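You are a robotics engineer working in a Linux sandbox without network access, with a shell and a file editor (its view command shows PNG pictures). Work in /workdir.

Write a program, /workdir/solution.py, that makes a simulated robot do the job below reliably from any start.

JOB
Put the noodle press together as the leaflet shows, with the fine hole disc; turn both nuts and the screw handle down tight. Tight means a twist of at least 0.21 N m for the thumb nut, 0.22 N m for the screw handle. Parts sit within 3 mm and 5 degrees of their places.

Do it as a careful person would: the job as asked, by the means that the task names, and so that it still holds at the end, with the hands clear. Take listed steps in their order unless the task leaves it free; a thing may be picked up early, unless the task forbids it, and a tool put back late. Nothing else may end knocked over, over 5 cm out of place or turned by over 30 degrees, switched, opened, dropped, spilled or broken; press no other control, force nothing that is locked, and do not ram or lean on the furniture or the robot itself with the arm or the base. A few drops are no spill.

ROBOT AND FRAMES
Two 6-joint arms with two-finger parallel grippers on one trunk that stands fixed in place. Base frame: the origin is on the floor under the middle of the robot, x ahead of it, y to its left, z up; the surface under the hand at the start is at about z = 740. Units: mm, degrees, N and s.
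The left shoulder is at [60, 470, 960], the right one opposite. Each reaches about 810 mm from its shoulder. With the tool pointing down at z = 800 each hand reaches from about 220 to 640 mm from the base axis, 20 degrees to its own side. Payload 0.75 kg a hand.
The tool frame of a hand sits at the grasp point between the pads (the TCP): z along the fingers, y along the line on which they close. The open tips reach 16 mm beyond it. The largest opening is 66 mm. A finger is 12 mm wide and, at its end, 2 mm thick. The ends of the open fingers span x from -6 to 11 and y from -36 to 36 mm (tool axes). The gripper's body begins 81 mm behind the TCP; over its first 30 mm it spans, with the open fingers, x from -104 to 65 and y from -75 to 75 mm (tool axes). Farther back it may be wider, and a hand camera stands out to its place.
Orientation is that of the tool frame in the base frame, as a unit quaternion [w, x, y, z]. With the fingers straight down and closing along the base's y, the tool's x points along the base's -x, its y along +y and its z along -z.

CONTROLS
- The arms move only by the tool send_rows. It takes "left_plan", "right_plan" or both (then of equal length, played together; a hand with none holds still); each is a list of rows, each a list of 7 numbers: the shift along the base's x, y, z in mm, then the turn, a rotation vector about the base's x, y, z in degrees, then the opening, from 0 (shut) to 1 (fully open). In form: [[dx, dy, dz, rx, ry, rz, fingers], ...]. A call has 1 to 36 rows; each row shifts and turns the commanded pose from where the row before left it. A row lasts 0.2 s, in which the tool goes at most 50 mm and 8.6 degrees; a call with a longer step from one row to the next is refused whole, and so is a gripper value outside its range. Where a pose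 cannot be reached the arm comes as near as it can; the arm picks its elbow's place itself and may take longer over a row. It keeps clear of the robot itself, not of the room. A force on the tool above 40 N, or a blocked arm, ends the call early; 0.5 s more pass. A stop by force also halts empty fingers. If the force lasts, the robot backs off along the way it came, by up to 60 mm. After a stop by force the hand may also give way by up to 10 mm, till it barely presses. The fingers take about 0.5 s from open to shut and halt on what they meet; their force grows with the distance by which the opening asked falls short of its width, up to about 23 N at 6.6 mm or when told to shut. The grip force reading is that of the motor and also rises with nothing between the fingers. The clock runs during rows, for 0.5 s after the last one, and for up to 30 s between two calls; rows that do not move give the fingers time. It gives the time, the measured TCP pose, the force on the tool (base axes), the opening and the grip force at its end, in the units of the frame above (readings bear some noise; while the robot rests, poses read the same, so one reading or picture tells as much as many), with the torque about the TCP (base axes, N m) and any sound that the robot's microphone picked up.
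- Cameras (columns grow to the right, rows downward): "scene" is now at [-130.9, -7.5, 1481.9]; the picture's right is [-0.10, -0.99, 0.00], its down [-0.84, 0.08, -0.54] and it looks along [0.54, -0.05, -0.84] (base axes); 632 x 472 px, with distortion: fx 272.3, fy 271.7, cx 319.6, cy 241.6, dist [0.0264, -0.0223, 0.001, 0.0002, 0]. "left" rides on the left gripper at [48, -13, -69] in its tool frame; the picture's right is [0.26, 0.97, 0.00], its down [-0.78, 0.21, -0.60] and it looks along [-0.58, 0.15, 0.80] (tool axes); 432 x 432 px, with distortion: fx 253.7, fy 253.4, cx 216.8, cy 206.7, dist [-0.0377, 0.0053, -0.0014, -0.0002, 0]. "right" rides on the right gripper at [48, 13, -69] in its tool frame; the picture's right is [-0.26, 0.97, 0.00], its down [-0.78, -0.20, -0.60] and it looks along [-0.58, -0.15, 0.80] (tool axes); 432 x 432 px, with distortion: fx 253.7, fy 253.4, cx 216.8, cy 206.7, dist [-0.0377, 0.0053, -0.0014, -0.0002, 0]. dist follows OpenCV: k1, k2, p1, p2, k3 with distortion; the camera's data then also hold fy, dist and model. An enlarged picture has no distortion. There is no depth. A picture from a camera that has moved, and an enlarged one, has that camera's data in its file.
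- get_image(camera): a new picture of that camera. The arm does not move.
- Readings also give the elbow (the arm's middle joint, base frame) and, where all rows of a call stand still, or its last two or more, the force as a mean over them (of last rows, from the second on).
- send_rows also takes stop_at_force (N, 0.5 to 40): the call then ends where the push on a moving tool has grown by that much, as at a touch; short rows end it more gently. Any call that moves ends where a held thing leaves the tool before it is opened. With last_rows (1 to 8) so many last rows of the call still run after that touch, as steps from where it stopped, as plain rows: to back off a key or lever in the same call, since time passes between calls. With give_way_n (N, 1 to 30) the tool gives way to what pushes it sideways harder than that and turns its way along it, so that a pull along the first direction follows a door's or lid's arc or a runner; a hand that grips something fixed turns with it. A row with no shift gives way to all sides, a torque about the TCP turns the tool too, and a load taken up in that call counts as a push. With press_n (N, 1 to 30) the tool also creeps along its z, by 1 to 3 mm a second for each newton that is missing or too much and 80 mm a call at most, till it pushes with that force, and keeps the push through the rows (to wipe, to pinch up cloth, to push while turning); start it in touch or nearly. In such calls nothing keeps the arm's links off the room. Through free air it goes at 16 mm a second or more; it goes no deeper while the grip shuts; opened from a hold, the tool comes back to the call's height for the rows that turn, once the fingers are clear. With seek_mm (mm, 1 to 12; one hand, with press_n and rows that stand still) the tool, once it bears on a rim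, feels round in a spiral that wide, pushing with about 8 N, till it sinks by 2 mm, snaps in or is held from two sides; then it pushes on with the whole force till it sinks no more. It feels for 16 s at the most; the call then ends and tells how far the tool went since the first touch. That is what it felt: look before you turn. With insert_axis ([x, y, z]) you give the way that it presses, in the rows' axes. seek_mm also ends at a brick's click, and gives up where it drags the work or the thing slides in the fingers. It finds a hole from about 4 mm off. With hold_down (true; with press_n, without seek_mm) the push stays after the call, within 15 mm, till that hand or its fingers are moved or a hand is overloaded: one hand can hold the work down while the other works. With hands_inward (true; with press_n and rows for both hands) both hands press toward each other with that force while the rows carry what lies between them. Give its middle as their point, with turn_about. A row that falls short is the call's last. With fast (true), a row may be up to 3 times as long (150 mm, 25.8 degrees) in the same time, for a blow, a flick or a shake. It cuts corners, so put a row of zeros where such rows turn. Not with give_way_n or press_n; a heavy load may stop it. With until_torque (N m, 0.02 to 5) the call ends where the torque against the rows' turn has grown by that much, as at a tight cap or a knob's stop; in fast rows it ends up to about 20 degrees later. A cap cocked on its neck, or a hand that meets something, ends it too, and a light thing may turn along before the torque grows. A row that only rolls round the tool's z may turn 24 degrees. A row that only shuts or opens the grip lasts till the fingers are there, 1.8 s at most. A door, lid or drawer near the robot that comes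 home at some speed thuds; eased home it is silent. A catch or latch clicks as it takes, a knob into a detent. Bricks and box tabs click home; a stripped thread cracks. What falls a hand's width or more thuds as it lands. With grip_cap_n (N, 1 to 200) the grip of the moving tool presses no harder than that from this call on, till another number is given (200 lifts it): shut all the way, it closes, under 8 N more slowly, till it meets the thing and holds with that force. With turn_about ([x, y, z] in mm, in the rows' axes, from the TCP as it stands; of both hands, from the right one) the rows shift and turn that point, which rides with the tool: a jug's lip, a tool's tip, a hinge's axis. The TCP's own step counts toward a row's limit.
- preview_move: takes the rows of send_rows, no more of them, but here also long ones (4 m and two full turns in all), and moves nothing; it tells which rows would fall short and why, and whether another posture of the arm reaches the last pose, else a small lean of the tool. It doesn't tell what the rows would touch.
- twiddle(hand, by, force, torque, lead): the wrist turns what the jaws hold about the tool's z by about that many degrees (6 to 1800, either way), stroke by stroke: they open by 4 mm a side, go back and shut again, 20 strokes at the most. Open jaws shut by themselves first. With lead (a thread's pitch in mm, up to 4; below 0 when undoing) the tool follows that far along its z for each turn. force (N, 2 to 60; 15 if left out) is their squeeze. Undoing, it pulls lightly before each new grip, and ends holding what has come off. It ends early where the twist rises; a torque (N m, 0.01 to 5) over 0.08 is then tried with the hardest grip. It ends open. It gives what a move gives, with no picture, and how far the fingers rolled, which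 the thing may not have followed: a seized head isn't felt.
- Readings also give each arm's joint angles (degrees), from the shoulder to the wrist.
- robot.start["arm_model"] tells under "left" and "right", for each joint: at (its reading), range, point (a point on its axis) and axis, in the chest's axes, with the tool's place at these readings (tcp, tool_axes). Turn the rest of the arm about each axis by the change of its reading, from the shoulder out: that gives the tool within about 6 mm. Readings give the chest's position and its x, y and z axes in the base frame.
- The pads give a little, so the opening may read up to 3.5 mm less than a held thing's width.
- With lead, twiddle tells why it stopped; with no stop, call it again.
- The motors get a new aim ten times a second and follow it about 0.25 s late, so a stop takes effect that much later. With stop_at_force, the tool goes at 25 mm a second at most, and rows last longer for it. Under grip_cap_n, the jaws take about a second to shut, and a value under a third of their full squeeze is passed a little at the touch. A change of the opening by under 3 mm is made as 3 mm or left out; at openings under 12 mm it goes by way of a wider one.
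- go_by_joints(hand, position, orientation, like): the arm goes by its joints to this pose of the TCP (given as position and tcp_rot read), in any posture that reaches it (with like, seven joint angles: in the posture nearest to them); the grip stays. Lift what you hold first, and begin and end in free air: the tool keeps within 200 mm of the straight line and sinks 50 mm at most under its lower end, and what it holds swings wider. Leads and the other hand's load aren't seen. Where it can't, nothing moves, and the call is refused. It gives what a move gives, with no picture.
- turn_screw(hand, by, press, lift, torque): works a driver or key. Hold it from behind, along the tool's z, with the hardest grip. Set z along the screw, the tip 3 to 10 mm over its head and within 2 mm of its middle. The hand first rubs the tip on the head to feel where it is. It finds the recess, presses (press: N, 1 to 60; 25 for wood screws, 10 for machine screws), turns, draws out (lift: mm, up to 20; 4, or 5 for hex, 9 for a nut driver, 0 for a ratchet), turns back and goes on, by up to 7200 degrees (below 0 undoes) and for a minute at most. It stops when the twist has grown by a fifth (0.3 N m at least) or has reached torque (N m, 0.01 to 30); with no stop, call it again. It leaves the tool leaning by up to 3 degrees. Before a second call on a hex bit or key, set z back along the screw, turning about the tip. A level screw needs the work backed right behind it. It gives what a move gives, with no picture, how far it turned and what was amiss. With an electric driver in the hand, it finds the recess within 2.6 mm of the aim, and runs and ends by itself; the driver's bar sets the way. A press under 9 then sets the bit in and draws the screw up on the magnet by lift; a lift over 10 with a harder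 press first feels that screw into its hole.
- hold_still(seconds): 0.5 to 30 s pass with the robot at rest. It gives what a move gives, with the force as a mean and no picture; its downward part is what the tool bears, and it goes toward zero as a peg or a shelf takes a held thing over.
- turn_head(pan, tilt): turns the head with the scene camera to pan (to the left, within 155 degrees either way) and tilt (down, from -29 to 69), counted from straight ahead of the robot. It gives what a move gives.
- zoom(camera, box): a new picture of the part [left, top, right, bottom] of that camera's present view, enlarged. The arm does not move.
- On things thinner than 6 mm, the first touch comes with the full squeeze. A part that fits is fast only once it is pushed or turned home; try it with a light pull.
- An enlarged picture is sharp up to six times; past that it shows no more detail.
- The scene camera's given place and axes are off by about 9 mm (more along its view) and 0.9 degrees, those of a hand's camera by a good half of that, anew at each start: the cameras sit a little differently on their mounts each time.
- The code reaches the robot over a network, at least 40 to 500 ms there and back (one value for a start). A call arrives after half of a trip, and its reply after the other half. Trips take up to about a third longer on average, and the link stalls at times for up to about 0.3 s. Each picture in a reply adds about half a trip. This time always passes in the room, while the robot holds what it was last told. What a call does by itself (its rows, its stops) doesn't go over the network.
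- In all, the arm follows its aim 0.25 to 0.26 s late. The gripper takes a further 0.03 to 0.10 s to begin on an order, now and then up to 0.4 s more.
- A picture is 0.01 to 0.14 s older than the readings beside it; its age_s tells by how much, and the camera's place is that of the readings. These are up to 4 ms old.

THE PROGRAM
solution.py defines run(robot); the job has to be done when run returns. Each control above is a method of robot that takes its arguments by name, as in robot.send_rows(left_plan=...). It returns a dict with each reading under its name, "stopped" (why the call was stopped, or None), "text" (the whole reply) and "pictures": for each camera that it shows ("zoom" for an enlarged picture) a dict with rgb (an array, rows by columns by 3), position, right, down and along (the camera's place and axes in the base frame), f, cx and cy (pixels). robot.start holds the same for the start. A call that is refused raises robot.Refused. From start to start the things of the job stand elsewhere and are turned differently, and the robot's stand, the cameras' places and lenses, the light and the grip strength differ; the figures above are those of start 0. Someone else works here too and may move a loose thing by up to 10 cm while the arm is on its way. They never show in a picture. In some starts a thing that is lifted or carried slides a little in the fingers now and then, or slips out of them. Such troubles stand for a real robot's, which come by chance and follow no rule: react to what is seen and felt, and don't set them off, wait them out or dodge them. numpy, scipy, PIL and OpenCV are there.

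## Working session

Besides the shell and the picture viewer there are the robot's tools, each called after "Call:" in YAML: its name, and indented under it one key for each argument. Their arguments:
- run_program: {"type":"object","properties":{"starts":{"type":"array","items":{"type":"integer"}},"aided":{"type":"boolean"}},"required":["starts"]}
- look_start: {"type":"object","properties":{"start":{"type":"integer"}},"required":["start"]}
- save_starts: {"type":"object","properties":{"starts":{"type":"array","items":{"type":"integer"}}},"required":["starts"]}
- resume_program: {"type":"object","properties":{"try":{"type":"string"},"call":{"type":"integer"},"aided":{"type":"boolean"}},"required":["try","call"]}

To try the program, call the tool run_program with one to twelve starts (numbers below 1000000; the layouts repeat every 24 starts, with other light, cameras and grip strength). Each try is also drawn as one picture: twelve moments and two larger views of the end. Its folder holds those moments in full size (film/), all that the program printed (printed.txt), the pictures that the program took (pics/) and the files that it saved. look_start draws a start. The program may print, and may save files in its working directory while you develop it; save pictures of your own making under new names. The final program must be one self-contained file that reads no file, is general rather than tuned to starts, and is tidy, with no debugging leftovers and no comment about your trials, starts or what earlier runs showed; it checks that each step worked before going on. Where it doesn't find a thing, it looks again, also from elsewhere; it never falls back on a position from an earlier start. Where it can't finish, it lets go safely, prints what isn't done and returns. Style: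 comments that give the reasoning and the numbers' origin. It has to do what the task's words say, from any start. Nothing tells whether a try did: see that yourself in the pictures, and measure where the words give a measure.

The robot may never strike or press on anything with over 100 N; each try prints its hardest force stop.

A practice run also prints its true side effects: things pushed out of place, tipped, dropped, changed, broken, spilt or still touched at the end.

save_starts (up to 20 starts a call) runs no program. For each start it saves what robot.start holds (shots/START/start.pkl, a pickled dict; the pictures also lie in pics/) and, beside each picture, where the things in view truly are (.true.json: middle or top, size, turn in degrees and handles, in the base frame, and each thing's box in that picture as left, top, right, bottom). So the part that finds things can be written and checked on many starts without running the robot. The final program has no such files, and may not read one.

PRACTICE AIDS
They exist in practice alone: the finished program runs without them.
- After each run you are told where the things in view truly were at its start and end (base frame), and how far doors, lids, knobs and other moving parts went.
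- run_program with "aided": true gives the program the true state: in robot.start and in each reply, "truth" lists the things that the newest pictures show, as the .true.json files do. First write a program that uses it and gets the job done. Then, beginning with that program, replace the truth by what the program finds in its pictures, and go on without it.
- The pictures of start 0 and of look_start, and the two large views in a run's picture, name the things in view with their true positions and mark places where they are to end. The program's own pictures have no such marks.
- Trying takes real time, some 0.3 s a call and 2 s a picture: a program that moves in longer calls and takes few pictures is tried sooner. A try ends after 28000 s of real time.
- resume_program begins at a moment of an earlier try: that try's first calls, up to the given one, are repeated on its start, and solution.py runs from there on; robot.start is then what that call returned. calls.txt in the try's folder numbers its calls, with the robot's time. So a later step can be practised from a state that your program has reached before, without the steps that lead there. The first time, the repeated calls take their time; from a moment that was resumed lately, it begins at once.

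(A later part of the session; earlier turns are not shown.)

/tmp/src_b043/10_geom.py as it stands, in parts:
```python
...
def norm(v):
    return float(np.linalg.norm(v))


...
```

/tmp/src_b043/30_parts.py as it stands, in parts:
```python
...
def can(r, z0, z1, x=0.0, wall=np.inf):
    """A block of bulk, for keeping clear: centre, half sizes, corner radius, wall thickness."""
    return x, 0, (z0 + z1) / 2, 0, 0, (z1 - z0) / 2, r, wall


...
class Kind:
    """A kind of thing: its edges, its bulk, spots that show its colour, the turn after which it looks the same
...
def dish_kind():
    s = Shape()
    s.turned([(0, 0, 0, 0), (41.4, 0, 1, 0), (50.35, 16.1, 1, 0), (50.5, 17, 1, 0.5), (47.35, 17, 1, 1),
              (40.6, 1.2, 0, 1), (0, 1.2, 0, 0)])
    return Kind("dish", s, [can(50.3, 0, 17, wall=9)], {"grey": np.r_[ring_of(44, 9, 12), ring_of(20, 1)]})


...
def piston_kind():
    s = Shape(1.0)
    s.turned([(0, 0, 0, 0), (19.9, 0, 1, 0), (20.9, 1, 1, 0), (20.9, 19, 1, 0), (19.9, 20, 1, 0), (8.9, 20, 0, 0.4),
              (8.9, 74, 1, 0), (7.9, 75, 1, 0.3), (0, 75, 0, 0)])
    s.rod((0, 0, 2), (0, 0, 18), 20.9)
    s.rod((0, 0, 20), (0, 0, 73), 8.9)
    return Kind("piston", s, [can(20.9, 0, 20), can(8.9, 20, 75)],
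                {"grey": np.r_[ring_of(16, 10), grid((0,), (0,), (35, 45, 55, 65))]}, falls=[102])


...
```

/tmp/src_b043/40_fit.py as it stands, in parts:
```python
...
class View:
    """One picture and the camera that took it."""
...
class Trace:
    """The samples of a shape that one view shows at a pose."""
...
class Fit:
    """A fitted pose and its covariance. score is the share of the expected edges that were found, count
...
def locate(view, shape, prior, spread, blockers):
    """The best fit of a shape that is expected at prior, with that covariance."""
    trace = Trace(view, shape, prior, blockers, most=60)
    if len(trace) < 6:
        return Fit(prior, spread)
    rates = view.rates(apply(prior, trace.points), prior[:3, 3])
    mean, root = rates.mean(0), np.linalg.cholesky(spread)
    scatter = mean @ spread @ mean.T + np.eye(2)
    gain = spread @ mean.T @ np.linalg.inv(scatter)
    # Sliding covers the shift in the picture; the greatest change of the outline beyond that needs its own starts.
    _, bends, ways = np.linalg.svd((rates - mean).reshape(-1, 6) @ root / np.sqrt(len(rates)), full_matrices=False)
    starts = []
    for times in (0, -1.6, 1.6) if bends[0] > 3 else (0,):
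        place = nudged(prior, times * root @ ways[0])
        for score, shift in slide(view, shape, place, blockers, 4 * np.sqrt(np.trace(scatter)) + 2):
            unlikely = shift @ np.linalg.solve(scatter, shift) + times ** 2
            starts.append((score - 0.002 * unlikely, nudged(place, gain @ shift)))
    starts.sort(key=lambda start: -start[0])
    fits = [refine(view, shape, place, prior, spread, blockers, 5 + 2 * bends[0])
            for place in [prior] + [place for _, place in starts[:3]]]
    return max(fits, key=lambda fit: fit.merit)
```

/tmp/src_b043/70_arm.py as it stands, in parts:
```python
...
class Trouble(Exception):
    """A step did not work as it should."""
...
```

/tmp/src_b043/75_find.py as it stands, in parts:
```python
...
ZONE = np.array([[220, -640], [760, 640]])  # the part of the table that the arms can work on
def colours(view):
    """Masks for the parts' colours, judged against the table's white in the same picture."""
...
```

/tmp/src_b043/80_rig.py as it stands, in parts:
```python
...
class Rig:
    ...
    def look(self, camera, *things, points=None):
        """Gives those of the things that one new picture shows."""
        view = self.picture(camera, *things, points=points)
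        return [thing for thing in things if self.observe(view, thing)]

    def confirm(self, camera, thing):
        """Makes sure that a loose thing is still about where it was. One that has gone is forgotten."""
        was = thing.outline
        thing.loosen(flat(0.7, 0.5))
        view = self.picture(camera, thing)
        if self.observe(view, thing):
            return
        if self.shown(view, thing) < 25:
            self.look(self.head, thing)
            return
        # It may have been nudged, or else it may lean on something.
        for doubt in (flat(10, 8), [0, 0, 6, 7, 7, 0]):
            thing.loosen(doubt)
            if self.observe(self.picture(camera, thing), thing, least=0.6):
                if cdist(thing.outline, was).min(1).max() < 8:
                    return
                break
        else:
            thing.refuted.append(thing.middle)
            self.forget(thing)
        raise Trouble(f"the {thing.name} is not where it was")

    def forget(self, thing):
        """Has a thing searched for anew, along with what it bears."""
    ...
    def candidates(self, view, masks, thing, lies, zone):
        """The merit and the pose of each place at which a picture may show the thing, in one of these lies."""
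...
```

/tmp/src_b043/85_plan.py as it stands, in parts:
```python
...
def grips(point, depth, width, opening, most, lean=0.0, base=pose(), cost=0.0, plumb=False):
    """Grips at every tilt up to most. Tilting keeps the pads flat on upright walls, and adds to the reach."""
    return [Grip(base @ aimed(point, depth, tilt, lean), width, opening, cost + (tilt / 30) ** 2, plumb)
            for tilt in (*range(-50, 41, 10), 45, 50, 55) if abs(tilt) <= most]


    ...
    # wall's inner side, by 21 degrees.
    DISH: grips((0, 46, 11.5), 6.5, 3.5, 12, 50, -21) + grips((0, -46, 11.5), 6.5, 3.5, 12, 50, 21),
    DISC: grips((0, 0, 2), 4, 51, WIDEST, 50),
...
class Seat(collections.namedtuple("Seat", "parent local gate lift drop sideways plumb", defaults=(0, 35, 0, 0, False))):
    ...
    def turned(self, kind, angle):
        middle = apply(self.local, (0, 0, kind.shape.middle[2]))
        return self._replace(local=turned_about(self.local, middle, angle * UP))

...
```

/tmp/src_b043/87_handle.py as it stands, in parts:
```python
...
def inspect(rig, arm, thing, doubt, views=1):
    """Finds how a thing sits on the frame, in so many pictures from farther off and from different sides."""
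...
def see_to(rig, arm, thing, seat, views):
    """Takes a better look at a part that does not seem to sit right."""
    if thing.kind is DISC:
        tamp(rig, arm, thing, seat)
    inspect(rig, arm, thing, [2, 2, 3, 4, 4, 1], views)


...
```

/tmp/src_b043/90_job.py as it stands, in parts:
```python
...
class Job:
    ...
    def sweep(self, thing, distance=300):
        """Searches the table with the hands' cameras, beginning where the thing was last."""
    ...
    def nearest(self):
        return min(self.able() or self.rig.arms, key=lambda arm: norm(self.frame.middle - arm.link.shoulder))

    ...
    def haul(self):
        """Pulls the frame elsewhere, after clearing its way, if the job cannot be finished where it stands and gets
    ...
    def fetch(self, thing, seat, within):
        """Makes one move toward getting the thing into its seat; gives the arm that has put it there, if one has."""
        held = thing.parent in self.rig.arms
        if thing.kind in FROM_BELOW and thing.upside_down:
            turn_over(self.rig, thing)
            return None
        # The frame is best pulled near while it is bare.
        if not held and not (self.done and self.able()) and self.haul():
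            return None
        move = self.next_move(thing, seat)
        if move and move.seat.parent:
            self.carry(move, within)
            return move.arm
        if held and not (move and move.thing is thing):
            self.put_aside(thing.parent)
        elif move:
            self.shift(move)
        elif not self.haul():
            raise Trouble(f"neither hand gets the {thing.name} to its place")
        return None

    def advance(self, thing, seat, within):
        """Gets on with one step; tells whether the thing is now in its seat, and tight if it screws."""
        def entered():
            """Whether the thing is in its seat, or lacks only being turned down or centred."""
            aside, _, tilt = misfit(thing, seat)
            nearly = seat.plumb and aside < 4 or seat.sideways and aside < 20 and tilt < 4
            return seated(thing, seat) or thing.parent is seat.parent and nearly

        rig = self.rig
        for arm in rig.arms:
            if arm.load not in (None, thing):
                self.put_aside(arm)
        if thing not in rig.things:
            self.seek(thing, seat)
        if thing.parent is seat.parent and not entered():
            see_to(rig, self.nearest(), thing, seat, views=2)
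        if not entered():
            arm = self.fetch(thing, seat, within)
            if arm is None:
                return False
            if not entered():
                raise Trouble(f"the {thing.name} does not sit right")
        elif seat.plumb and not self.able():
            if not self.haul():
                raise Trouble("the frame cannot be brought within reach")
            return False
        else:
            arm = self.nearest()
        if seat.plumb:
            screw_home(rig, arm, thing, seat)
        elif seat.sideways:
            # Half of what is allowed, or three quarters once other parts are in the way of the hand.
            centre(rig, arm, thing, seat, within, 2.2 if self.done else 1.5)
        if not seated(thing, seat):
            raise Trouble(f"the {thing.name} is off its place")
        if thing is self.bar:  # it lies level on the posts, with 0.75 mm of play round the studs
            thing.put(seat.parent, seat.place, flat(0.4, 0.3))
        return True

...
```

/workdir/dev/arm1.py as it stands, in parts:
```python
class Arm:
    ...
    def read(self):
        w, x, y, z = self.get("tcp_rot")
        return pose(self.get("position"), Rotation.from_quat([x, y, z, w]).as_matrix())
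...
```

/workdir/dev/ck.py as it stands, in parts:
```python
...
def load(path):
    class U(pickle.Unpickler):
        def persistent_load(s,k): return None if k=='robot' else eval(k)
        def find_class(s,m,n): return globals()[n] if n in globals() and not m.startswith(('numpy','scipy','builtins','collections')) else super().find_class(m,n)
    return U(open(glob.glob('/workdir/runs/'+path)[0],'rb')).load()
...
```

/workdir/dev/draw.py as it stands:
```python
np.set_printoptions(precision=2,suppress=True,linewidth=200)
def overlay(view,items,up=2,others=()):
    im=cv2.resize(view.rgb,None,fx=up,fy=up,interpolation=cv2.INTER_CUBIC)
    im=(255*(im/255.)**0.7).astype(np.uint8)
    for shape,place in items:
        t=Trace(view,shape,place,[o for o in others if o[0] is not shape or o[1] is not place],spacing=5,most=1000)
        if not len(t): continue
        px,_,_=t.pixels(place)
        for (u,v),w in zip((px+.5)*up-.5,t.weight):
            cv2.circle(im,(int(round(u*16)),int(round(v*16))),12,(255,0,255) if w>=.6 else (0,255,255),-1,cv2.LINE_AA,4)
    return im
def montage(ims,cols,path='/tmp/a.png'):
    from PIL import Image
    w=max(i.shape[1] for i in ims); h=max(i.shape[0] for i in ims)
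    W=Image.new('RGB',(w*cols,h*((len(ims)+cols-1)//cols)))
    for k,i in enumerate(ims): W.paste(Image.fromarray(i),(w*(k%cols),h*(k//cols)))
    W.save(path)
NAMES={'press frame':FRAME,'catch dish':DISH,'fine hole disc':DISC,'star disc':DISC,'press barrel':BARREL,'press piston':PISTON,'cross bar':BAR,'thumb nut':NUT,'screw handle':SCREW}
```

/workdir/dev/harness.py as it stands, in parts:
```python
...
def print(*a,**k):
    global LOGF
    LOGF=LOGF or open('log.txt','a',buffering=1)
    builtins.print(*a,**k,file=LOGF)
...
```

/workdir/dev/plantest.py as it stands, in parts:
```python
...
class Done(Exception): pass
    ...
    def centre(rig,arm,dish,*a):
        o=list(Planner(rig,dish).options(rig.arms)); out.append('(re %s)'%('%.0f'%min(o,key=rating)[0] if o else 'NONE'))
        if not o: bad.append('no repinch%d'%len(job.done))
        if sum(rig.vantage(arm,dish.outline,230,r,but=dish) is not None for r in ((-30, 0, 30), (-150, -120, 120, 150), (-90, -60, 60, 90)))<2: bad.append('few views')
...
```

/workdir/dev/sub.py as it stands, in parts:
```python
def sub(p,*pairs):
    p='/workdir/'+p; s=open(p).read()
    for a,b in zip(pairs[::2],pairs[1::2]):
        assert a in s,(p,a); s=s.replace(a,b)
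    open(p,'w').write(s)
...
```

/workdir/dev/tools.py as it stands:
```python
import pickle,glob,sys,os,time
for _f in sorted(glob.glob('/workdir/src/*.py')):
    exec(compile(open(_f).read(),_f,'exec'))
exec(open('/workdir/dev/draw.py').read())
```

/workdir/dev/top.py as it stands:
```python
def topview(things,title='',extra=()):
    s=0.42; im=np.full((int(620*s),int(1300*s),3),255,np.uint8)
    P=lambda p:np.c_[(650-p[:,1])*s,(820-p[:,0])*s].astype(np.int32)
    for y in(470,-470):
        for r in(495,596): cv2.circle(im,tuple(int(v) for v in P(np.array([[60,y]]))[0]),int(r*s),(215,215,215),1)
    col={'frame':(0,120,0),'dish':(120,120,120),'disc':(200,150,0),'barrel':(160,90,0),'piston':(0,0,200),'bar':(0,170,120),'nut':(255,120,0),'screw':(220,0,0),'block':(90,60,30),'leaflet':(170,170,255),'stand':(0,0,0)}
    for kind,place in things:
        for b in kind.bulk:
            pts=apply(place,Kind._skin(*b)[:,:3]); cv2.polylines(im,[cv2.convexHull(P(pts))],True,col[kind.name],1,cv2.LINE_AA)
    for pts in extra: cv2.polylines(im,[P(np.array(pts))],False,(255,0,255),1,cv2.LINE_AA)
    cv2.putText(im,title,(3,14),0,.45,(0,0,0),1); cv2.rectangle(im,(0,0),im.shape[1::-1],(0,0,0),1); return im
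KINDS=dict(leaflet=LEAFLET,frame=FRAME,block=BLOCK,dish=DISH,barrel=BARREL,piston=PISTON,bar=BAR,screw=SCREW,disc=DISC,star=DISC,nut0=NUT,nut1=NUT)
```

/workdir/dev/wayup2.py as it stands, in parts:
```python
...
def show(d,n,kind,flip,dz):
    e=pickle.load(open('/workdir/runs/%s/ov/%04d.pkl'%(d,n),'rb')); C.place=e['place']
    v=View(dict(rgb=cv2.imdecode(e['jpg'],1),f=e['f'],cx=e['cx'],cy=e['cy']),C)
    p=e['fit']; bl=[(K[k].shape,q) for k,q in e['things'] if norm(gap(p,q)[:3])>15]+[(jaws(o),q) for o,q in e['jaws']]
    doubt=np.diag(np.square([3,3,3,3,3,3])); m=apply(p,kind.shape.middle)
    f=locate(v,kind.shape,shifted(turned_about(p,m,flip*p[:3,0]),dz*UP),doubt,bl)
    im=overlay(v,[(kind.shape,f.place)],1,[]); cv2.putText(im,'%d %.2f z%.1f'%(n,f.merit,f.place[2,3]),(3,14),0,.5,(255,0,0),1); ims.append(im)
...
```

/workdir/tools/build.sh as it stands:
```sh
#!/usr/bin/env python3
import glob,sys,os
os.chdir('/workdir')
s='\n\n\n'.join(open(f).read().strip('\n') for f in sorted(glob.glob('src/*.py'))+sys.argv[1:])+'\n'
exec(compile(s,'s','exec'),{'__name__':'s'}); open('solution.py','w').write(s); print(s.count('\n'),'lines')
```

```bash
cd /workdir; cat dev/sub.py; python3 - <<'E'
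exec(open('dev/sub.py').read())
sub('src/30_parts.py','''    s.turned([(0, 0, 0, 0), (41.4, 0, 1, 0), (50.35, 16.1, 1, 0), (50.5, 17, 1, 0.5), (47.35, 17, 1, 1),
              (40.6, 1.2, 0, 1), (0, 1.2, 0, 0)])
    return Kind("dish", s, [can(50.3, 0, 17, wall=9)],''','''    s.turned([(0, 0, 0, 0), (41.9, 0, 1, 0), (51, 15.2, 1, 0), (51.15, 16.1, 1, 0.5), (47.95, 16.1, 1, 1),
              (41.1, 0.2, 0, 1), (0, 0.2, 0, 0)])
    return Kind("dish", s, [can(51, 0, 17, wall=9)],''',
'''    s.turned([(0, 0, 0, 0), (19.9, 0, 1, 0), (20.9, 1, 1, 0), (20.9, 19, 1, 0), (19.9, 20, 1, 0), (8.9, 20, 0, 0.4),
''','''    # Its bright side mirrors the table, so its lower edge may not show.
    s.turned([(0, 0, 0, 0), (19.9, 0, 0.3, 0), (20.9, 1, 0.3, 0), (20.9, 19, 1, 1), (19.9, 20, 1, 0), (8.9, 20, 0, 0.4),
''')
sub('src/85_plan.py','grips((0, 46, 11.5), 6.5, 3.5, 12, 50, -21) + grips((0, -46, 11.5), 6.5','grips((0, 46.5, 11.5), 6.5, 3.5, 12, 50, -21) + grips((0, -46.5, 11.5), 6.5')
sub('src/40_fit.py','''    trace = Trace(view, shape, prior, blockers, most=60)
    if len(trace) < 6:
        return Fit(prior, spread)
    rates = view''','''    trace = Trace(view, shape, prior, blockers)
    if len(trace) < 6:
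        return Fit(prior, spread)
    rates = view''')
sub('src/80_rig.py','''        if self.shown(view, thing) < 25:
            self.look(self.head, thing)
            return
''','''        # Where the hand or its load hides most of it, the scene camera is asked.
        shown = self.shown(view, thing)
        if shown < 120 and self.look(self.head, thing) or shown < 25:
            return
''','thing, least=0.6):','thing, least=0.5):')
sub('src/90_job.py','''        elif not self.haul():
            raise Trouble(f"neither hand''','''        elif not self.haul():
            # It may not lie as it seemed to from afar.
            self.rig.forget(thing)
            self.sweep(thing)
            raise Trouble(f"neither hand''',
'''        if thing.parent is seat.parent and not entered():
            see_to(rig, self.nearest(), thing, seat, views=2)
''','''        if thing.parent is seat.parent and not (seat.plumb or seat.sideways):
            inspect(rig, self.nearest(), thing, [1, 1, 2, 2, 2, 1])  # it got there by way of a mishap
        if thing.parent is seat.parent and not entered():
            see_to(rig, self.nearest(), thing, seat, views=2)
''')
E
cat > dev/pistscene.py <<'E'
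exec(open('/workdir/dev/ck.py').read())
import re
np.set_printoptions(precision=2,suppress=True)
for d in sorted(glob.glob('/workdir/runs/043*')):
    n=min(int(f.split('_')[-1][:-4]) for f in glob.glob(d+'/ck_*.pkl'))
    job=load(os.path.basename(d)+'/ck_%d.pkl'%n); rig=job.rig
    e=pickle.load(open(d+'/ov/%04d.pkl'%n,'rb')); view=View(dict(rgb=cv2.imdecode(e['jpg'],1),f=e['f'],cx=e['cx'],cy=e['cy']),rig.head)
    masks=colours(view); s=d[14:].ljust(13)
    for P in (job.piston,job.dish):
        up=sorted(((m,norm((p-P.place)[:2,3])) for m,p in rig.candidates(view,masks,P,P.kind.lies,ZONE)),reverse=True)[:2]
        s+=' %s %s'%(P.name,np.array(up).ravel())
    P=job.piston
    s+=' fallen %.2f'%max([m for m,p in rig.candidates(view,masks,P,P.kind.fallen,ZONE)],default=0)
    print(s,flush=True)
E
python3 dev/pistscene.py
```

```text
def sub(p,*pairs):
    p='/workdir/'+p; s=open(p).read()
    for a,b in zip(pairs[::2],pairs[1::2]):
        assert a in s,(p,a); s=s.replace(a,b)
    open(p,'w').write(s)
def between(p,a,b,new):
    p='/workdir/'+p; s=open(p).read(); i=s.index(a); j=s.index(b,i) if b else len(s); open(p,'w').write(s[:i]+new+s[j:])
043_start101  piston [  0.74   0.41   0.38 265.47] dish [0.71 0.61 0.51 1.73] fallen 0.50
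043_start51   piston [0.78 1.09 0.63 0.07] dish [0.82 0.99 0.62 1.52] fallen 0.44
043_start57   piston [0.63 0.52 0.59 0.46] dish [0.81 0.86 0.59 1.42] fallen 0.50
043_start58   piston [0.76 0.4  0.6  0.42] dish [0.79 0.86 0.79 0.96] fallen 0.45
043_start72   piston [  0.72   0.47   0.48 396.21] dish [0.84 0.9  0.61 1.44] fallen 0.52
043_start73   piston [0.74 0.35 0.35 0.94] dish [0.77 1.24 0.62 1.33] fallen 0.44
043_start74   piston [  0.61   0.2    0.42 335.06] dish [0.72 1.15 0.68 1.16] fallen 0.53
043_start77   piston [  0.73   0.32   0.33 281.44] dish [0.8  0.97 0.61 1.39] fallen 0.49
043_start79   piston [0.79 0.89 0.65 0.51] dish [0.81 1.08 0.66 1.21] fallen 0.52
043_start98   piston [  0.73   0.22   0.42 313.17] dish [0.81 1.35 0.78 1.36] fallen 0.55
```

```bash
cd /workdir; python3 - <<'E'
exec(open('dev/sub.py').read())
sub('src/90_job.py','''            # It may not lie as it seemed to from afar.
            self.rig.forget(thing)
            self.sweep(thing)
''','''            if thing.parent is None:  # it may not lie as it seemed to from afar
                self.rig.forget(thing)
                self.sweep(thing)
''','''            # Half of what is allowed, or three quarters once other parts are in the way of the hand.
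            centre(rig, arm, thing, seat, within, 2.2 if self.done else 1.5)''','''            # Half of the 3 mm allowed, or two thirds once other parts are in the way of the hand.
            centre(rig, arm, thing, seat, within, 2.0 if self.done else 1.5)''')
E
(Q=1 timeout 560 python3 dev/plantest.py 0 1 2 3 4 5 > /tmp/p1.txt 2>&1 &) ; Q=1 timeout 560 python3 dev/plantest.py 6 7 8 9 10 11 > /tmp/p2.txt 2>&1; sleep 5; cat /tmp/p1.txt /tmp/p2.txt | cut -c1-250
```

```text
(no output)
```

```bash
cd /workdir; cat dev/plantest.py; pgrep -fa plantest
```

```text
# offline: run the planning logic on layouts, teleporting things
exec(open('/workdir/dev/tools.py').read()); exec(open('/workdir/dev/top.py').read())
exec(open('/workdir/dev/offl.py').read().split("def pano")[0].split('\n',2)[2])
LAY=pickle.load(open('/workdir/dev/lay.pkl','rb')); FK=Fake(24)
def setup(l):
    job=Job(FK); rig=job.rig
    for a in rig.arms: a.q=a.goal=PARK; a.correct(0)
    N=dict(leaflet=job.leaflet,frame=job.frame,block=job.block,dish=job.dish,barrel=job.barrel,piston=job.piston,bar=job.bar,screw=job.screw,disc=job.discs[0],star=job.discs[1],nut0=job.nuts[0],nut1=job.nuts[1])
    for k,t in N.items(): t.put(None,l[k],flat(1)); rig.things.append(t)
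    for d in job.discs:
        s=Thing(rig.belief,STAND); s.put(None,STAND.lying(*d.place[:2,3]),flat(1)); rig.things.append(s)
    return job
def randlay(seed):
    r=np.random.default_rng(seed); l0=LAY[r.integers(12)]; l={k:l0[k] for k in('leaflet','block','disc','star')}
    c=l0['leaflet'][1,3]; cy=l0['star'][1,3]-190; near=l0['star'][0,3]-25
    def fit(k,kind,xs,ys,room):
        for _ in range(2000):
            p=kind.lying(r.uniform(*xs),cy+r.uniform(*ys),r.uniform(0,360)); b=moved_balls(p,kind.balls)
            m=apply(p,kind.shape.middle)
            if b[:,0].min()>near-(15 if k!='screw' else 50) and abs(m[1])<545 and min(norm(m[:2]-(60,y)) for y in(470,-470))<720 and (inv(l['leaflet'])@[*m,1])[2]>40 and Obstacles([(KINDS[n],q) for n,q in l.items()]).room(b,False)>room: l[k]=p; return
        raise Exception(k)
    fit('frame',FRAME,(365,520),(-50,70),15); fit('dish',DISH,(420,620),(280,440),15); fit('bar',BAR,(390,630),(-420,-190),10); fit('screw',SCREW,(280,590),(-350,-40),10)
    fit('barrel',BARREL,(295,660),(-100,300),12); fit('piston',PISTON,(295,630),(-430,-50),12); fit('nut0',NUT,(305,650),(-350,50),10); fit('nut1',NUT,(305,650),(-350,50),10)
    return l
class Done(Exception): pass
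def simulate(n):
    job=setup(LAY[n] if n<12 else randlay(n)); rig=job.rig; F=job.frame; t0=time.time(); out=[]; bad=[]
    rig.near=job.discs[1].place[0,3]-70; G=globals()
    def shift(m): out.append('%s>%d,%d %s%.0f'%(m.thing.name,*m.seat.place[:2,3],m.arm.hand[0],m.cost)); m.thing.put(None,m.seat.place,flat(1))
    def carry(m,w):
        out.append('%s %s%.0f%s'%(m.thing.name,m.arm.hand[0],m.cost,'/t%.0f'%tilt_of(m.grip.hold@pose(turn=(180,0,0))) if m.thing.kind is DISH else '')); m.thing.put(m.seat.parent,m.seat.place,flat(1))
    def drag(rig,F,h): out.append('HAUL %s %d turn %.0f c%.0f'%(h.arm.hand,len(h.path)*10-10,wrap(yaw_of(h.path[-1])-yaw_of(h.path[0])),h.cost)); F.local=h.path[-1]
    def centre(rig,arm,dish,*a):
        o=list(Planner(rig,dish).options(rig.arms)); out.append('(re %s)'%('%.0f'%min(o,key=rating)[0] if o else 'NONE'))
        if not o: bad.append('no repinch%d'%len(job.done))
        if sum(rig.vantage(arm,dish.outline,230,r,but=dish) is not None for r in ((-30, 0, 30), (-150, -120, 120, 150), (-90, -60, 60, 90)))<2: bad.append('few views')
    _r=job.rehearse
    def reh(h=None):
        t=time.time(); r=_r(h)
        if os.environ.get('V'): print('   reh',h and (h.arm.hand,len(h.path),round(h.cost,1),h.path[-1][:2,3].round(),round(yaw_of(h.path[-1])),[t.name for t in h.in_way]),r[0],round(r[1],1),'%.0fs'%(time.time()-t),flush=True)
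        return r
    job.rehearse=reh
    job.shift,job.carry,G['drag'],G['centre'],G['screw_home']=shift,carry,drag,centre,lambda *a:None
    for k in range(40):
        if not job.pending(): break
        thing,seat,w=job.pending()[0]
        try:
            if job.advance(thing,seat,w):
                job.done.append(thing)
                if thing is job.screw: job.doubt_dish()
        except Trouble as t:
            bad.append(str(t)); cv2.imwrite('/tmp/f_%d.png'%n,topview(rig.layout(),'%d %s'%(n,bad),[[(rig.near,-650),(rig.near,650)],ring_of(60,0,5)[:,:2]+thing.middle[:2]])[...,::-1])
            if 'frame' in str(t): break
            thing.put(seat.parent,seat.place,flat(1))
    else: bad.append('LOOP')
    if bad or not os.environ.get('Q'): print(n,'%.0fs'%(time.time()-t0),bad,'; '.join(out),flush=True)
if __name__=='__main__':
  for n in map(int,sys.argv[1:]): simulate(n)
12581 timeout 560 python3 dev/plantest.py 0 1 2 3 4 5
```

```bash
cd /workdir; sleep 60; cat /tmp/p1.txt; pgrep -fa plantest; python3 tools/names.py; tools/build.sh dev/harness.py dev/log.py; rm -rf /tmp/src_b044; cp -r src /tmp/src_b044; wc -l solution.py; df -h /workdir | tail -1
```

```text
12581 timeout 560 python3 dev/plantest.py 0 1 2 3 4 5
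unused local count in _add
unused local low in hand_balls
unused local r in hand_balls
unused local along in eased
unused local back in settle
unused local view in look
unused local loose in hauls
unused local lane in hauls
unused local move in layout_after
unused local there in pinch
unused local pads in look_at_load
unused local blockers in look_at_load
unused local height in set_down
undefined NAMES in observe
undefined JOB in run
3077 lines
3077 solution.py
/dev/vda        252G   18G   64G  22% /
```

Call:
run_program:
  starts: [98,74,101,120,121,123,124,126,127,128]
  aided: true

```text
start 98: the program ran to its end; ended at 1929 s after 1058 calls; force stops 0; side effects: none; picture: runs/044_start98/film.png
truly, at the start (base frame, mm): press frame middle [492.0, 72.0, 850.0], turned -56.0 degrees; catch dish middle [597.0, 384.0, 748.0], turned 99.0 degrees; fine hole disc middle [403.0, 335.0, 753.0], turned -95.0 degrees; press barrel middle [661.0, 207.0, 770.0], turned -179.0 degrees; press piston middle [445.0, -98.0, 777.0], turned 94.0 degrees; cross bar middle [619.0, -207.0, 751.0], turned -112.0 degrees; thumb nut middle [521.0, -314.0, 748.0], turned -154.0 degrees; thumb nut middle [649.0, 52.0, 748.0], turned -13.0 degrees; screw handle middle [335.0, -87.0, 752.0], turned 21.0 degrees; star disc middle [400.0, 240.0, 753.0], turned -90.0 degrees
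truly, at the end (base frame, mm): press frame middle [370.0, -132.0, 850.0], turned -137.0 degrees; catch dish middle [371.0, -133.0, 762.0], turned -12.0 degrees; fine hole disc middle [370.0, -133.0, 816.0], turned 74.0 degrees; press barrel middle [371.0, -133.0, 848.0], turned 156.0 degrees; press piston middle [370.0, -134.0, 855.0], turned 123.0 degrees; cross bar middle [371.0, -132.0, 941.0], turned -137.0 degrees; thumb nut middle [315.0, -183.0, 952.0], turned 154.0 degrees; thumb nut middle [425.0, -81.0, 952.0], turned 126.0 degrees; screw handle middle [371.0, -132.0, 945.0], turned -47.0 degrees; star disc middle [400.0, 240.0, 753.0], turned -90.0 degrees
lay piston; lay screw; haul right 320; pull; pull; pull; dish@1.3; [dish]; [disc]; [barrel]; [piston]; [bar]; lay first nut; 0.26; 0.32; [first nut]; 0.41; [second nut]; !802 the screw does not swing upright in the fingers; !842 the screw does not swing upright in the fingers; SETDOWN screw; 0.31; [screw]; dish@1.3; [dish]
[1058 t=1929] END cpu 311 rss 294 pending []

start 74: the program ran to its end; ended at 1503 s after 906 calls; force stops 0; side effects: none; picture: runs/044_start74/film.png
truly, at the start (base frame, mm): press frame middle [492.0, 72.0, 850.0], turned -56.0 degrees; catch dish middle [597.0, 384.0, 748.0], turned 99.0 degrees; fine hole disc middle [403.0, 335.0, 753.0], turned -95.0 degrees; press barrel middle [661.0, 207.0, 770.0], turned -179.0 degrees; press piston middle [445.0, -98.0, 777.0], turned 94.0 degrees; cross bar middle [619.0, -207.0, 751.0], turned -112.0 degrees; thumb nut middle [521.0, -314.0, 748.0], turned -154.0 degrees; thumb nut middle [649.0, 52.0, 748.0], turned -13.0 degrees; screw handle middle [335.0, -87.0, 752.0], turned 21.0 degrees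; star disc middle [400.0, 240.0, 753.0], turned -90.0 degrees
truly, at the end (base frame, mm): press frame middle [372.0, -130.0, 850.0], turned -137.0 degrees; catch dish middle [373.0, -131.0, 762.0], turned 112.0 degrees; fine hole disc middle [372.0, -130.0, 816.0], turned 67.0 degrees; press barrel middle [373.0, -130.0, 848.0], turned 153.0 degrees; press piston middle [373.0, -130.0, 855.0], turned 132.0 degrees; cross bar middle [373.0, -130.0, 941.0], turned -137.0 degrees; thumb nut middle [317.0, -182.0, 952.0], turned 156.0 degrees; thumb nut middle [426.0, -79.0, 952.0], turned -17.0 degrees; screw handle middle [373.0, -130.0, 945.0], turned -47.0 degrees; star disc middle [400.0, 240.0, 753.0], turned -90.0 degrees
lay piston; lay screw; haul right 320; pull; pull; pull; dish@1.3; [dish]; [disc]; [barrel]; [piston]; [bar]; lay first nut; 0.31; [first nut]; 0.28; 0.35; [second nut]; 0.31; [screw]; dish@1.2; [dish]
[906 t=1503] END cpu 281 rss 276 pending []

start 101: the program ran to its end; ended at 1457 s after 909 calls; force stops 0; side effects: none; picture: runs/044_start101/film.png
truly, at the start (base frame, mm): press frame middle [504.0, 248.0, 850.0], turned 4.0 degrees; catch dish middle [501.0, 454.0, 748.0], turned -2.0 degrees; fine hole disc middle [352.0, 489.0, 753.0], turned -84.0 degrees; press barrel middle [357.0, 291.0, 770.0], turned -90.0 degrees; press piston middle [466.0, 119.0, 777.0], turned 162.0 degrees; cross bar middle [567.0, -83.0, 751.0], turned -53.0 degrees; thumb nut middle [309.0, 210.0, 748.0], turned 83.0 degrees; thumb nut middle [357.0, -85.0, 748.0], turned 50.0 degrees; screw handle middle [339.0, -240.0, 752.0], turned -30.0 degrees; star disc middle [350.0, 390.0, 753.0], turned -90.0 degrees
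truly, at the end (base frame, mm): press frame middle [514.0, 288.0, 850.0], turned 29.0 degrees; catch dish middle [515.0, 287.0, 762.0], turned 8.0 degrees; fine hole disc middle [514.0, 288.0, 816.0], turned -104.0 degrees; press barrel middle [514.0, 289.0, 848.0], turned 37.0 degrees; press piston middle [513.0, 289.0, 855.0], turned 149.0 degrees; cross bar middle [514.0, 289.0, 941.0], turned 29.0 degrees; thumb nut middle [580.0, 325.0, 952.0], turned -9.0 degrees; thumb nut middle [449.0, 251.0, 952.0], turned -94.0 degrees; screw handle middle [514.0, 289.0, 945.0], turned -125.0 degrees; star disc middle [350.0, 390.0, 753.0], turned -90.0 degrees
haul left 80; pull; dish@0.8; [dish]; [disc]; [barrel]; !251 a thing slipped out of the fingers; [piston]; lay bar; [bar]; lay first nut; 0.30; [first nut]; 0.37; [second nut]; lay screw; 0.33; [screw]; dish@0.9; [dish]
[909 t=1457] END cpu 156 rss 304 pending []

start 120: the program ran to its end; ended at 1644 s after 789 calls; force stops 0; side effects: np piston on the floor; picture: runs/044_start120/film.png
truly, at the start (base frame, mm): press frame middle [466.0, -44.0, 850.0], turned -123.0 degrees; catch dish middle [427.0, 390.0, 748.0], turned -143.0 degrees; fine hole disc middle [300.0, 240.0, 753.0], turned -90.0 degrees; press barrel middle [298.0, 62.0, 770.0], turned 52.0 degrees; press piston middle [324.0, -210.0, 777.0], turned 111.0 degrees; cross bar middle [456.0, -425.0, 751.0], turned -172.0 degrees; thumb nut middle [421.0, -228.0, 748.0], turned 3.0 degrees; thumb nut middle [317.0, -88.0, 748.0], turned -164.0 degrees; screw handle middle [289.0, -315.0, 752.0], turned 161.0 degrees; star disc middle [300.0, 140.0, 753.0], turned -90.0 degrees; noodle press leaflet middle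 [743.0, -51.0, 873.0], turned -91.0 degrees
truly, at the end (base frame, mm): press frame middle [326.0, -92.0, 850.0], turned -177.0 degrees; catch dish middle [327.0, -91.0, 762.0], turned 70.0 degrees; fine hole disc middle [327.0, -92.0, 816.0], turned 34.0 degrees; press barrel middle [327.0, -93.0, 848.0], turned -41.0 degrees; cross bar middle [456.0, -425.0, 751.0], turned -172.0 degrees; thumb nut middle [421.0, -228.0, 748.0], turned 3.0 degrees; thumb nut middle [453.0, -313.0, 748.0], turned -166.0 degrees; screw handle middle [291.0, -319.0, 752.0], turned 168.0 degrees
lay first nut; haul right 190; pull; pull; pull; lay dish; !212 the dish has slid in the fingers; lay dish; !265 a thing slipped out of the fingers; dish@2.1; dish@1.9; dish@1.5; [dish]; [disc]; [barrel]; !506 the piston is not where it was; sweep; sweep; !531 neither hand gets the piston to its place; sweep; !550 neither hand gets the piston to its place; sweep; !568 neither hand gets the piston to its place; !589 the piston is not where it was; sweep; sweep; !619 neither hand gets the piston to its place; sweep; !639 neither hand gets the piston to its place; sweep; !659 neither hand gets the piston to its place; !687 the fingers missed the piston; sweep; !721 neither hand gets the piston to its place; sweep; !741 neither hand gets the piston to its place; sweep; !788 neither hand gets the piston to its place; !788 neither hand gets the piston to its place
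[789 t=1644] END cpu 656 rss 300 pending ['piston', 'bar', 'first nut', 'second nut', 'screw']

start 121: the program ran to its end; ended at 2026 s after 1066 calls; force stops 0; side effects: none; picture: runs/044_start121/film.png
truly, at the start (base frame, mm): press frame middle [390.0, 58.0, 850.0], turned 7.0 degrees; catch dish middle [620.0, 393.0, 748.0], turned -11.0 degrees; fine hole disc middle [354.0, 294.0, 753.0], turned -82.0 degrees; press barrel middle [558.0, 170.0, 770.0], turned -99.0 degrees; press piston middle [359.0, -69.0, 777.0], turned 86.0 degrees; cross bar middle [399.0, -306.0, 751.0], turned 117.0 degrees; thumb nut middle [553.0, -222.0, 748.0], turned -153.0 degrees; thumb nut middle [489.0, -176.0, 748.0], turned 157.0 degrees; screw handle middle [536.0, -85.0, 752.0], turned -69.0 degrees; star disc middle [350.0, 190.0, 753.0], turned -90.0 degrees
truly, at the end (base frame, mm): press frame middle [478.0, 206.0, 850.0], turned 55.0 degrees; catch dish middle [479.0, 205.0, 762.0], turned 48.0 degrees; fine hole disc middle [477.0, 207.0, 816.0], turned -88.0 degrees; press barrel middle [477.0, 207.0, 848.0], turned -157.0 degrees; press piston middle [476.0, 206.0, 855.0], turned 125.0 degrees; cross bar middle [476.0, 206.0, 941.0], turned -125.0 degrees; thumb nut middle [520.0, 268.0, 952.0], turned -93.0 degrees; thumb nut middle [435.0, 145.0, 952.0], turned 166.0 degrees; screw handle middle [476.0, 206.0, 945.0], turned 108.0 degrees
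lay barrel; haul left 210; pull; pull; dish@2.1; dish@1.4; [dish]; [disc]; [barrel]; [piston]; !387 the bar is not where it was; lay bar; [bar]; lay first nut; !544 a thing slipped out of the fingers; 0.41; [first nut]; lay second nut; 0.33; [second nut]; lay screw; 0.32; [screw]; dish@1.1; [dish]
[1066 t=2025] END cpu 267 rss 305 pending []

start 123: the program ran to its end; ended at 1981 s after 1098 calls; force stops 0; side effects: none; picture: runs/044_start123/film.png
truly, at the start (base frame, mm): press frame middle [455.0, 49.0, 850.0], turned 86.0 degrees; catch dish middle [471.0, 415.0, 748.0], turned 177.0 degrees; fine hole disc middle [350.0, 285.0, 753.0], turned -104.0 degrees; press barrel middle [457.0, 273.0, 770.0], turned -92.0 degrees; press piston middle [628.0, -212.0, 777.0], turned -84.0 degrees; cross bar middle [446.0, -194.0, 751.0], turned -78.0 degrees; thumb nut middle [323.0, -136.0, 748.0], turned 81.0 degrees; thumb nut middle [327.0, -39.0, 748.0], turned -52.0 degrees; screw handle middle [339.0, -240.0, 752.0], turned 17.0 degrees; star disc middle [350.0, 190.0, 753.0], turned -90.0 degrees; noodle press leaflet middle [672.0, 78.0, 873.0], turned -82.0 degrees
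truly, at the end (base frame, mm): press frame middle [447.0, 226.0, 850.0], turned 89.0 degrees; catch dish middle [445.0, 225.0, 762.0], turned -22.0 degrees; fine hole disc middle [446.0, 226.0, 816.0], turned -132.0 degrees; press barrel middle [446.0, 226.0, 848.0], turned -122.0 degrees; press piston middle [446.0, 225.0, 855.0], turned -16.0 degrees; cross bar middle [446.0, 226.0, 941.0], turned -91.0 degrees; thumb nut middle [445.0, 151.0, 952.0], turned 137.0 degrees; thumb nut middle [448.0, 301.0, 952.0], turned -88.0 degrees; screw handle middle [446.0, 226.0, 945.0], turned -117.0 degrees
lay barrel; haul left 190; pull; pull; dish@2.0; dish@3.8; dish@1.7; [dish]; [disc]; [barrel]; lay piston; [piston]; lay bar; [bar]; lay first nut; !678 the frame is not where it was; 0.33; [first nut]; 0.17; 0.35; [second nut]; lay screw; 0.32; [screw]; dish@1.9; [dish]
[1098 t=1981] END cpu 424 rss 300 pending []

start 124: the program ran to its end; ended at 1439 s after 843 calls; force stops 0; side effects: none; picture: runs/044_start124/film.png
truly, at the start (base frame, mm): press frame middle [477.0, -5.0, 850.0], turned -112.0 degrees; catch dish middle [453.0, 224.0, 748.0], turned -71.0 degrees; fine hole disc middle [294.0, 147.0, 753.0], turned -89.0 degrees; press barrel middle [353.0, -212.0, 770.0], turned -157.0 degrees; press piston middle [308.0, -38.0, 777.0], turned 84.0 degrees; cross bar middle [457.0, -530.0, 751.0], turned -163.0 degrees; thumb nut middle [431.0, -238.0, 748.0], turned 84.0 degrees; thumb nut middle [488.0, -189.0, 748.0], turned 164.0 degrees; screw handle middle [373.0, -331.0, 752.0], turned -75.0 degrees; star disc middle [300.0, 40.0, 753.0], turned -90.0 degrees; noodle press leaflet middle [739.0, -91.0, 873.0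], turned -97.0 degrees
truly, at the end (base frame, mm): press frame middle [319.0, -100.0, 850.0], turned -153.0 degrees; catch dish middle [319.0, -101.0, 762.0], turned -43.0 degrees; fine hole disc middle [320.0, -100.0, 816.0], turned 127.0 degrees; press barrel middle [320.0, -100.0, 848.0], turned 93.0 degrees; press piston middle [321.0, -101.0, 855.0], turned 63.0 degrees; cross bar middle [319.0, -101.0, 941.0], turned -153.0 degrees; thumb nut middle [386.0, -66.0, 952.0], turned 92.0 degrees; thumb nut middle [253.0, -135.0, 952.0], turned 174.0 degrees; screw handle middle [319.0, -101.0, 945.0], turned 139.0 degrees
lay piston; haul right 210; pull; pull; dish@0.9; [dish]; [disc]; [barrel]; [piston]; [bar]; 0.33; [first nut]; 0.16; 0.38; [second nut]; 0.38; [screw]; dish@1.1; [dish]
[843 t=1439] END cpu 172 rss 305 pending []

start 126: the program ran to its end; ended at 1242 s after 810 calls; force stops 0; side effects: none; picture: runs/044_start126/film.png
truly, at the start (base frame, mm): press frame middle [498.0, -227.0, 850.0], turned 177.0 degrees; catch dish middle [488.0, 131.0, 748.0], turned -154.0 degrees; fine hole disc middle [353.0, 89.0, 753.0], turned -94.0 degrees; press barrel middle [339.0, 157.0, 770.0], turned -1.0 degrees; press piston middle [439.0, -90.0, 777.0], turned 174.0 degrees; cross bar middle [483.0, -483.0, 751.0], turned -129.0 degrees; thumb nut middle [356.0, -186.0, 748.0], turned 46.0 degrees; thumb nut middle [643.0, -285.0, 748.0], turned 173.0 degrees; screw handle middle [328.0, -431.0, 752.0], turned -120.0 degrees; star disc middle [350.0, -10.0, 753.0], turned -90.0 degrees
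truly, at the end (base frame, mm): press frame middle [462.0, -269.0, 850.0], turned -155.0 degrees; catch dish middle [461.0, -269.0, 762.0], turned -102.0 degrees; fine hole disc middle [461.0, -269.0, 816.0], turned -59.0 degrees; press barrel middle [462.0, -269.0, 848.0], turned 49.0 degrees; press piston middle [462.0, -270.0, 855.0], turned 157.0 degrees; cross bar middle [462.0, -270.0, 941.0], turned -155.0 degrees; thumb nut middle [393.0, -300.0, 952.0], turned -55.0 degrees; thumb nut middle [530.0, -238.0, 952.0], turned -140.0 degrees; screw handle middle [462.0, -270.0, 945.0], turned -102.0 degrees
haul right 90; pull; dish@0.6; [dish]; [disc]; [barrel]; [piston]; [bar]; 0.33; [first nut]; lay second nut; !493 the second nut is not where it was; 0.35; [second nut]; 0.32; [screw]; dish@0.6; [dish]
[810 t=1242] END cpu 126 rss 299 pending []

start 127: the program ran to its end; ended at 1435 s after 786 calls; force stops 0; side effects: none; picture: runs/044_start127/film.png
truly, at the start (base frame, mm): press frame middle [366.0, -89.0, 850.0], turned -173.0 degrees; catch dish middle [463.0, 290.0, 748.0], turned 50.0 degrees; fine hole disc middle [300.0, 240.0, 753.0], turned -90.0 degrees; press barrel middle [402.0, 41.0, 770.0], turned 158.0 degrees; press piston middle [295.0, -452.0, 777.0], turned 172.0 degrees; cross bar middle [437.0, -454.0, 751.0], turned -44.0 degrees; thumb nut middle [566.0, -156.0, 748.0], turned 167.0 degrees; thumb nut middle [368.0, -301.0, 748.0], turned -25.0 degrees; screw handle middle [511.0, -292.0, 752.0], turned 34.0 degrees; star disc middle [300.0, 140.0, 753.0], turned -90.0 degrees; noodle press leaflet middle [723.0, -65.0, 873.0], turned -92.0 degrees
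truly, at the end (base frame, mm): press frame middle [366.0, -90.0, 850.0], turned -173.0 degrees; catch dish middle [366.0, -91.0, 762.0], turned 148.0 degrees; fine hole disc middle [367.0, -91.0, 816.0], turned 46.0 degrees; press barrel middle [367.0, -91.0, 848.0], turned 70.0 degrees; press piston middle [367.0, -92.0, 855.0], turned -143.0 degrees; cross bar middle [366.0, -90.0, 941.0], turned 7.0 degrees; thumb nut middle [292.0, -99.0, 952.0], turned 98.0 degrees; thumb nut middle [441.0, -82.0, 952.0], turned 101.0 degrees; screw handle middle [366.0, -90.0, 945.0], turned 156.0 degrees
lay dish; dish@1.0; [dish]; [disc]; [barrel]; [piston]; [bar]; 0.35; [first nut]; 0.32; [second nut]; 0.33; [screw]; dish@1.1; [dish]
[786 t=1435] END cpu 104 rss 284 pending []

start 128: the program ran to its end; ended at 1682 s after 879 calls; force stops 0; side effects: none; picture: runs/044_start128/film.png
truly, at the start (base frame, mm): press frame middle [469.0, 40.0, 850.0], turned -112.0 degrees; catch dish middle [478.0, 424.0, 748.0], turned -123.0 degrees; fine hole disc middle [305.0, 291.0, 753.0], turned -91.0 degrees; press barrel middle [455.0, 256.0, 770.0], turned 177.0 degrees; press piston middle [524.0, -154.0, 777.0], turned -167.0 degrees; cross bar middle [528.0, -400.0, 751.0], turned -153.0 degrees; thumb nut middle [346.0, -171.0, 748.0], turned 15.0 degrees; thumb nut middle [371.0, -362.0, 748.0], turned -34.0 degrees; screw handle middle [464.0, -249.0, 752.0], turned -1.0 degrees; star disc middle [300.0, 190.0, 753.0], turned -90.0 degrees
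truly, at the end (base frame, mm): press frame middle [339.0, -110.0, 850.0], turned -133.0 degrees; catch dish middle [340.0, -110.0, 762.0], turned -57.0 degrees; fine hole disc middle [338.0, -110.0, 816.0], turned 85.0 degrees; press barrel middle [340.0, -111.0, 848.0], turned -21.0 degrees; press piston middle [340.0, -112.0, 855.0], turned -150.0 degrees; cross bar middle [340.0, -111.0, 941.0], turned -133.0 degrees; thumb nut middle [288.0, -165.0, 952.0], turned 36.0 degrees; thumb nut middle [390.0, -56.0, 952.0], turned -59.0 degrees; screw handle middle [340.0, -111.0, 945.0], turned 152.0 degrees
lay first nut; haul right 210; pull; pull; lay dish; dish@1.2; [dish]; [disc]; [barrel]; [piston]; [bar]; 0.29; [first nut]; 0.20; 0.33; [second nut]; 0.37; [screw]; dish@1.1; [dish]
[879 t=1682] END cpu 292 rss 278 pending []
```

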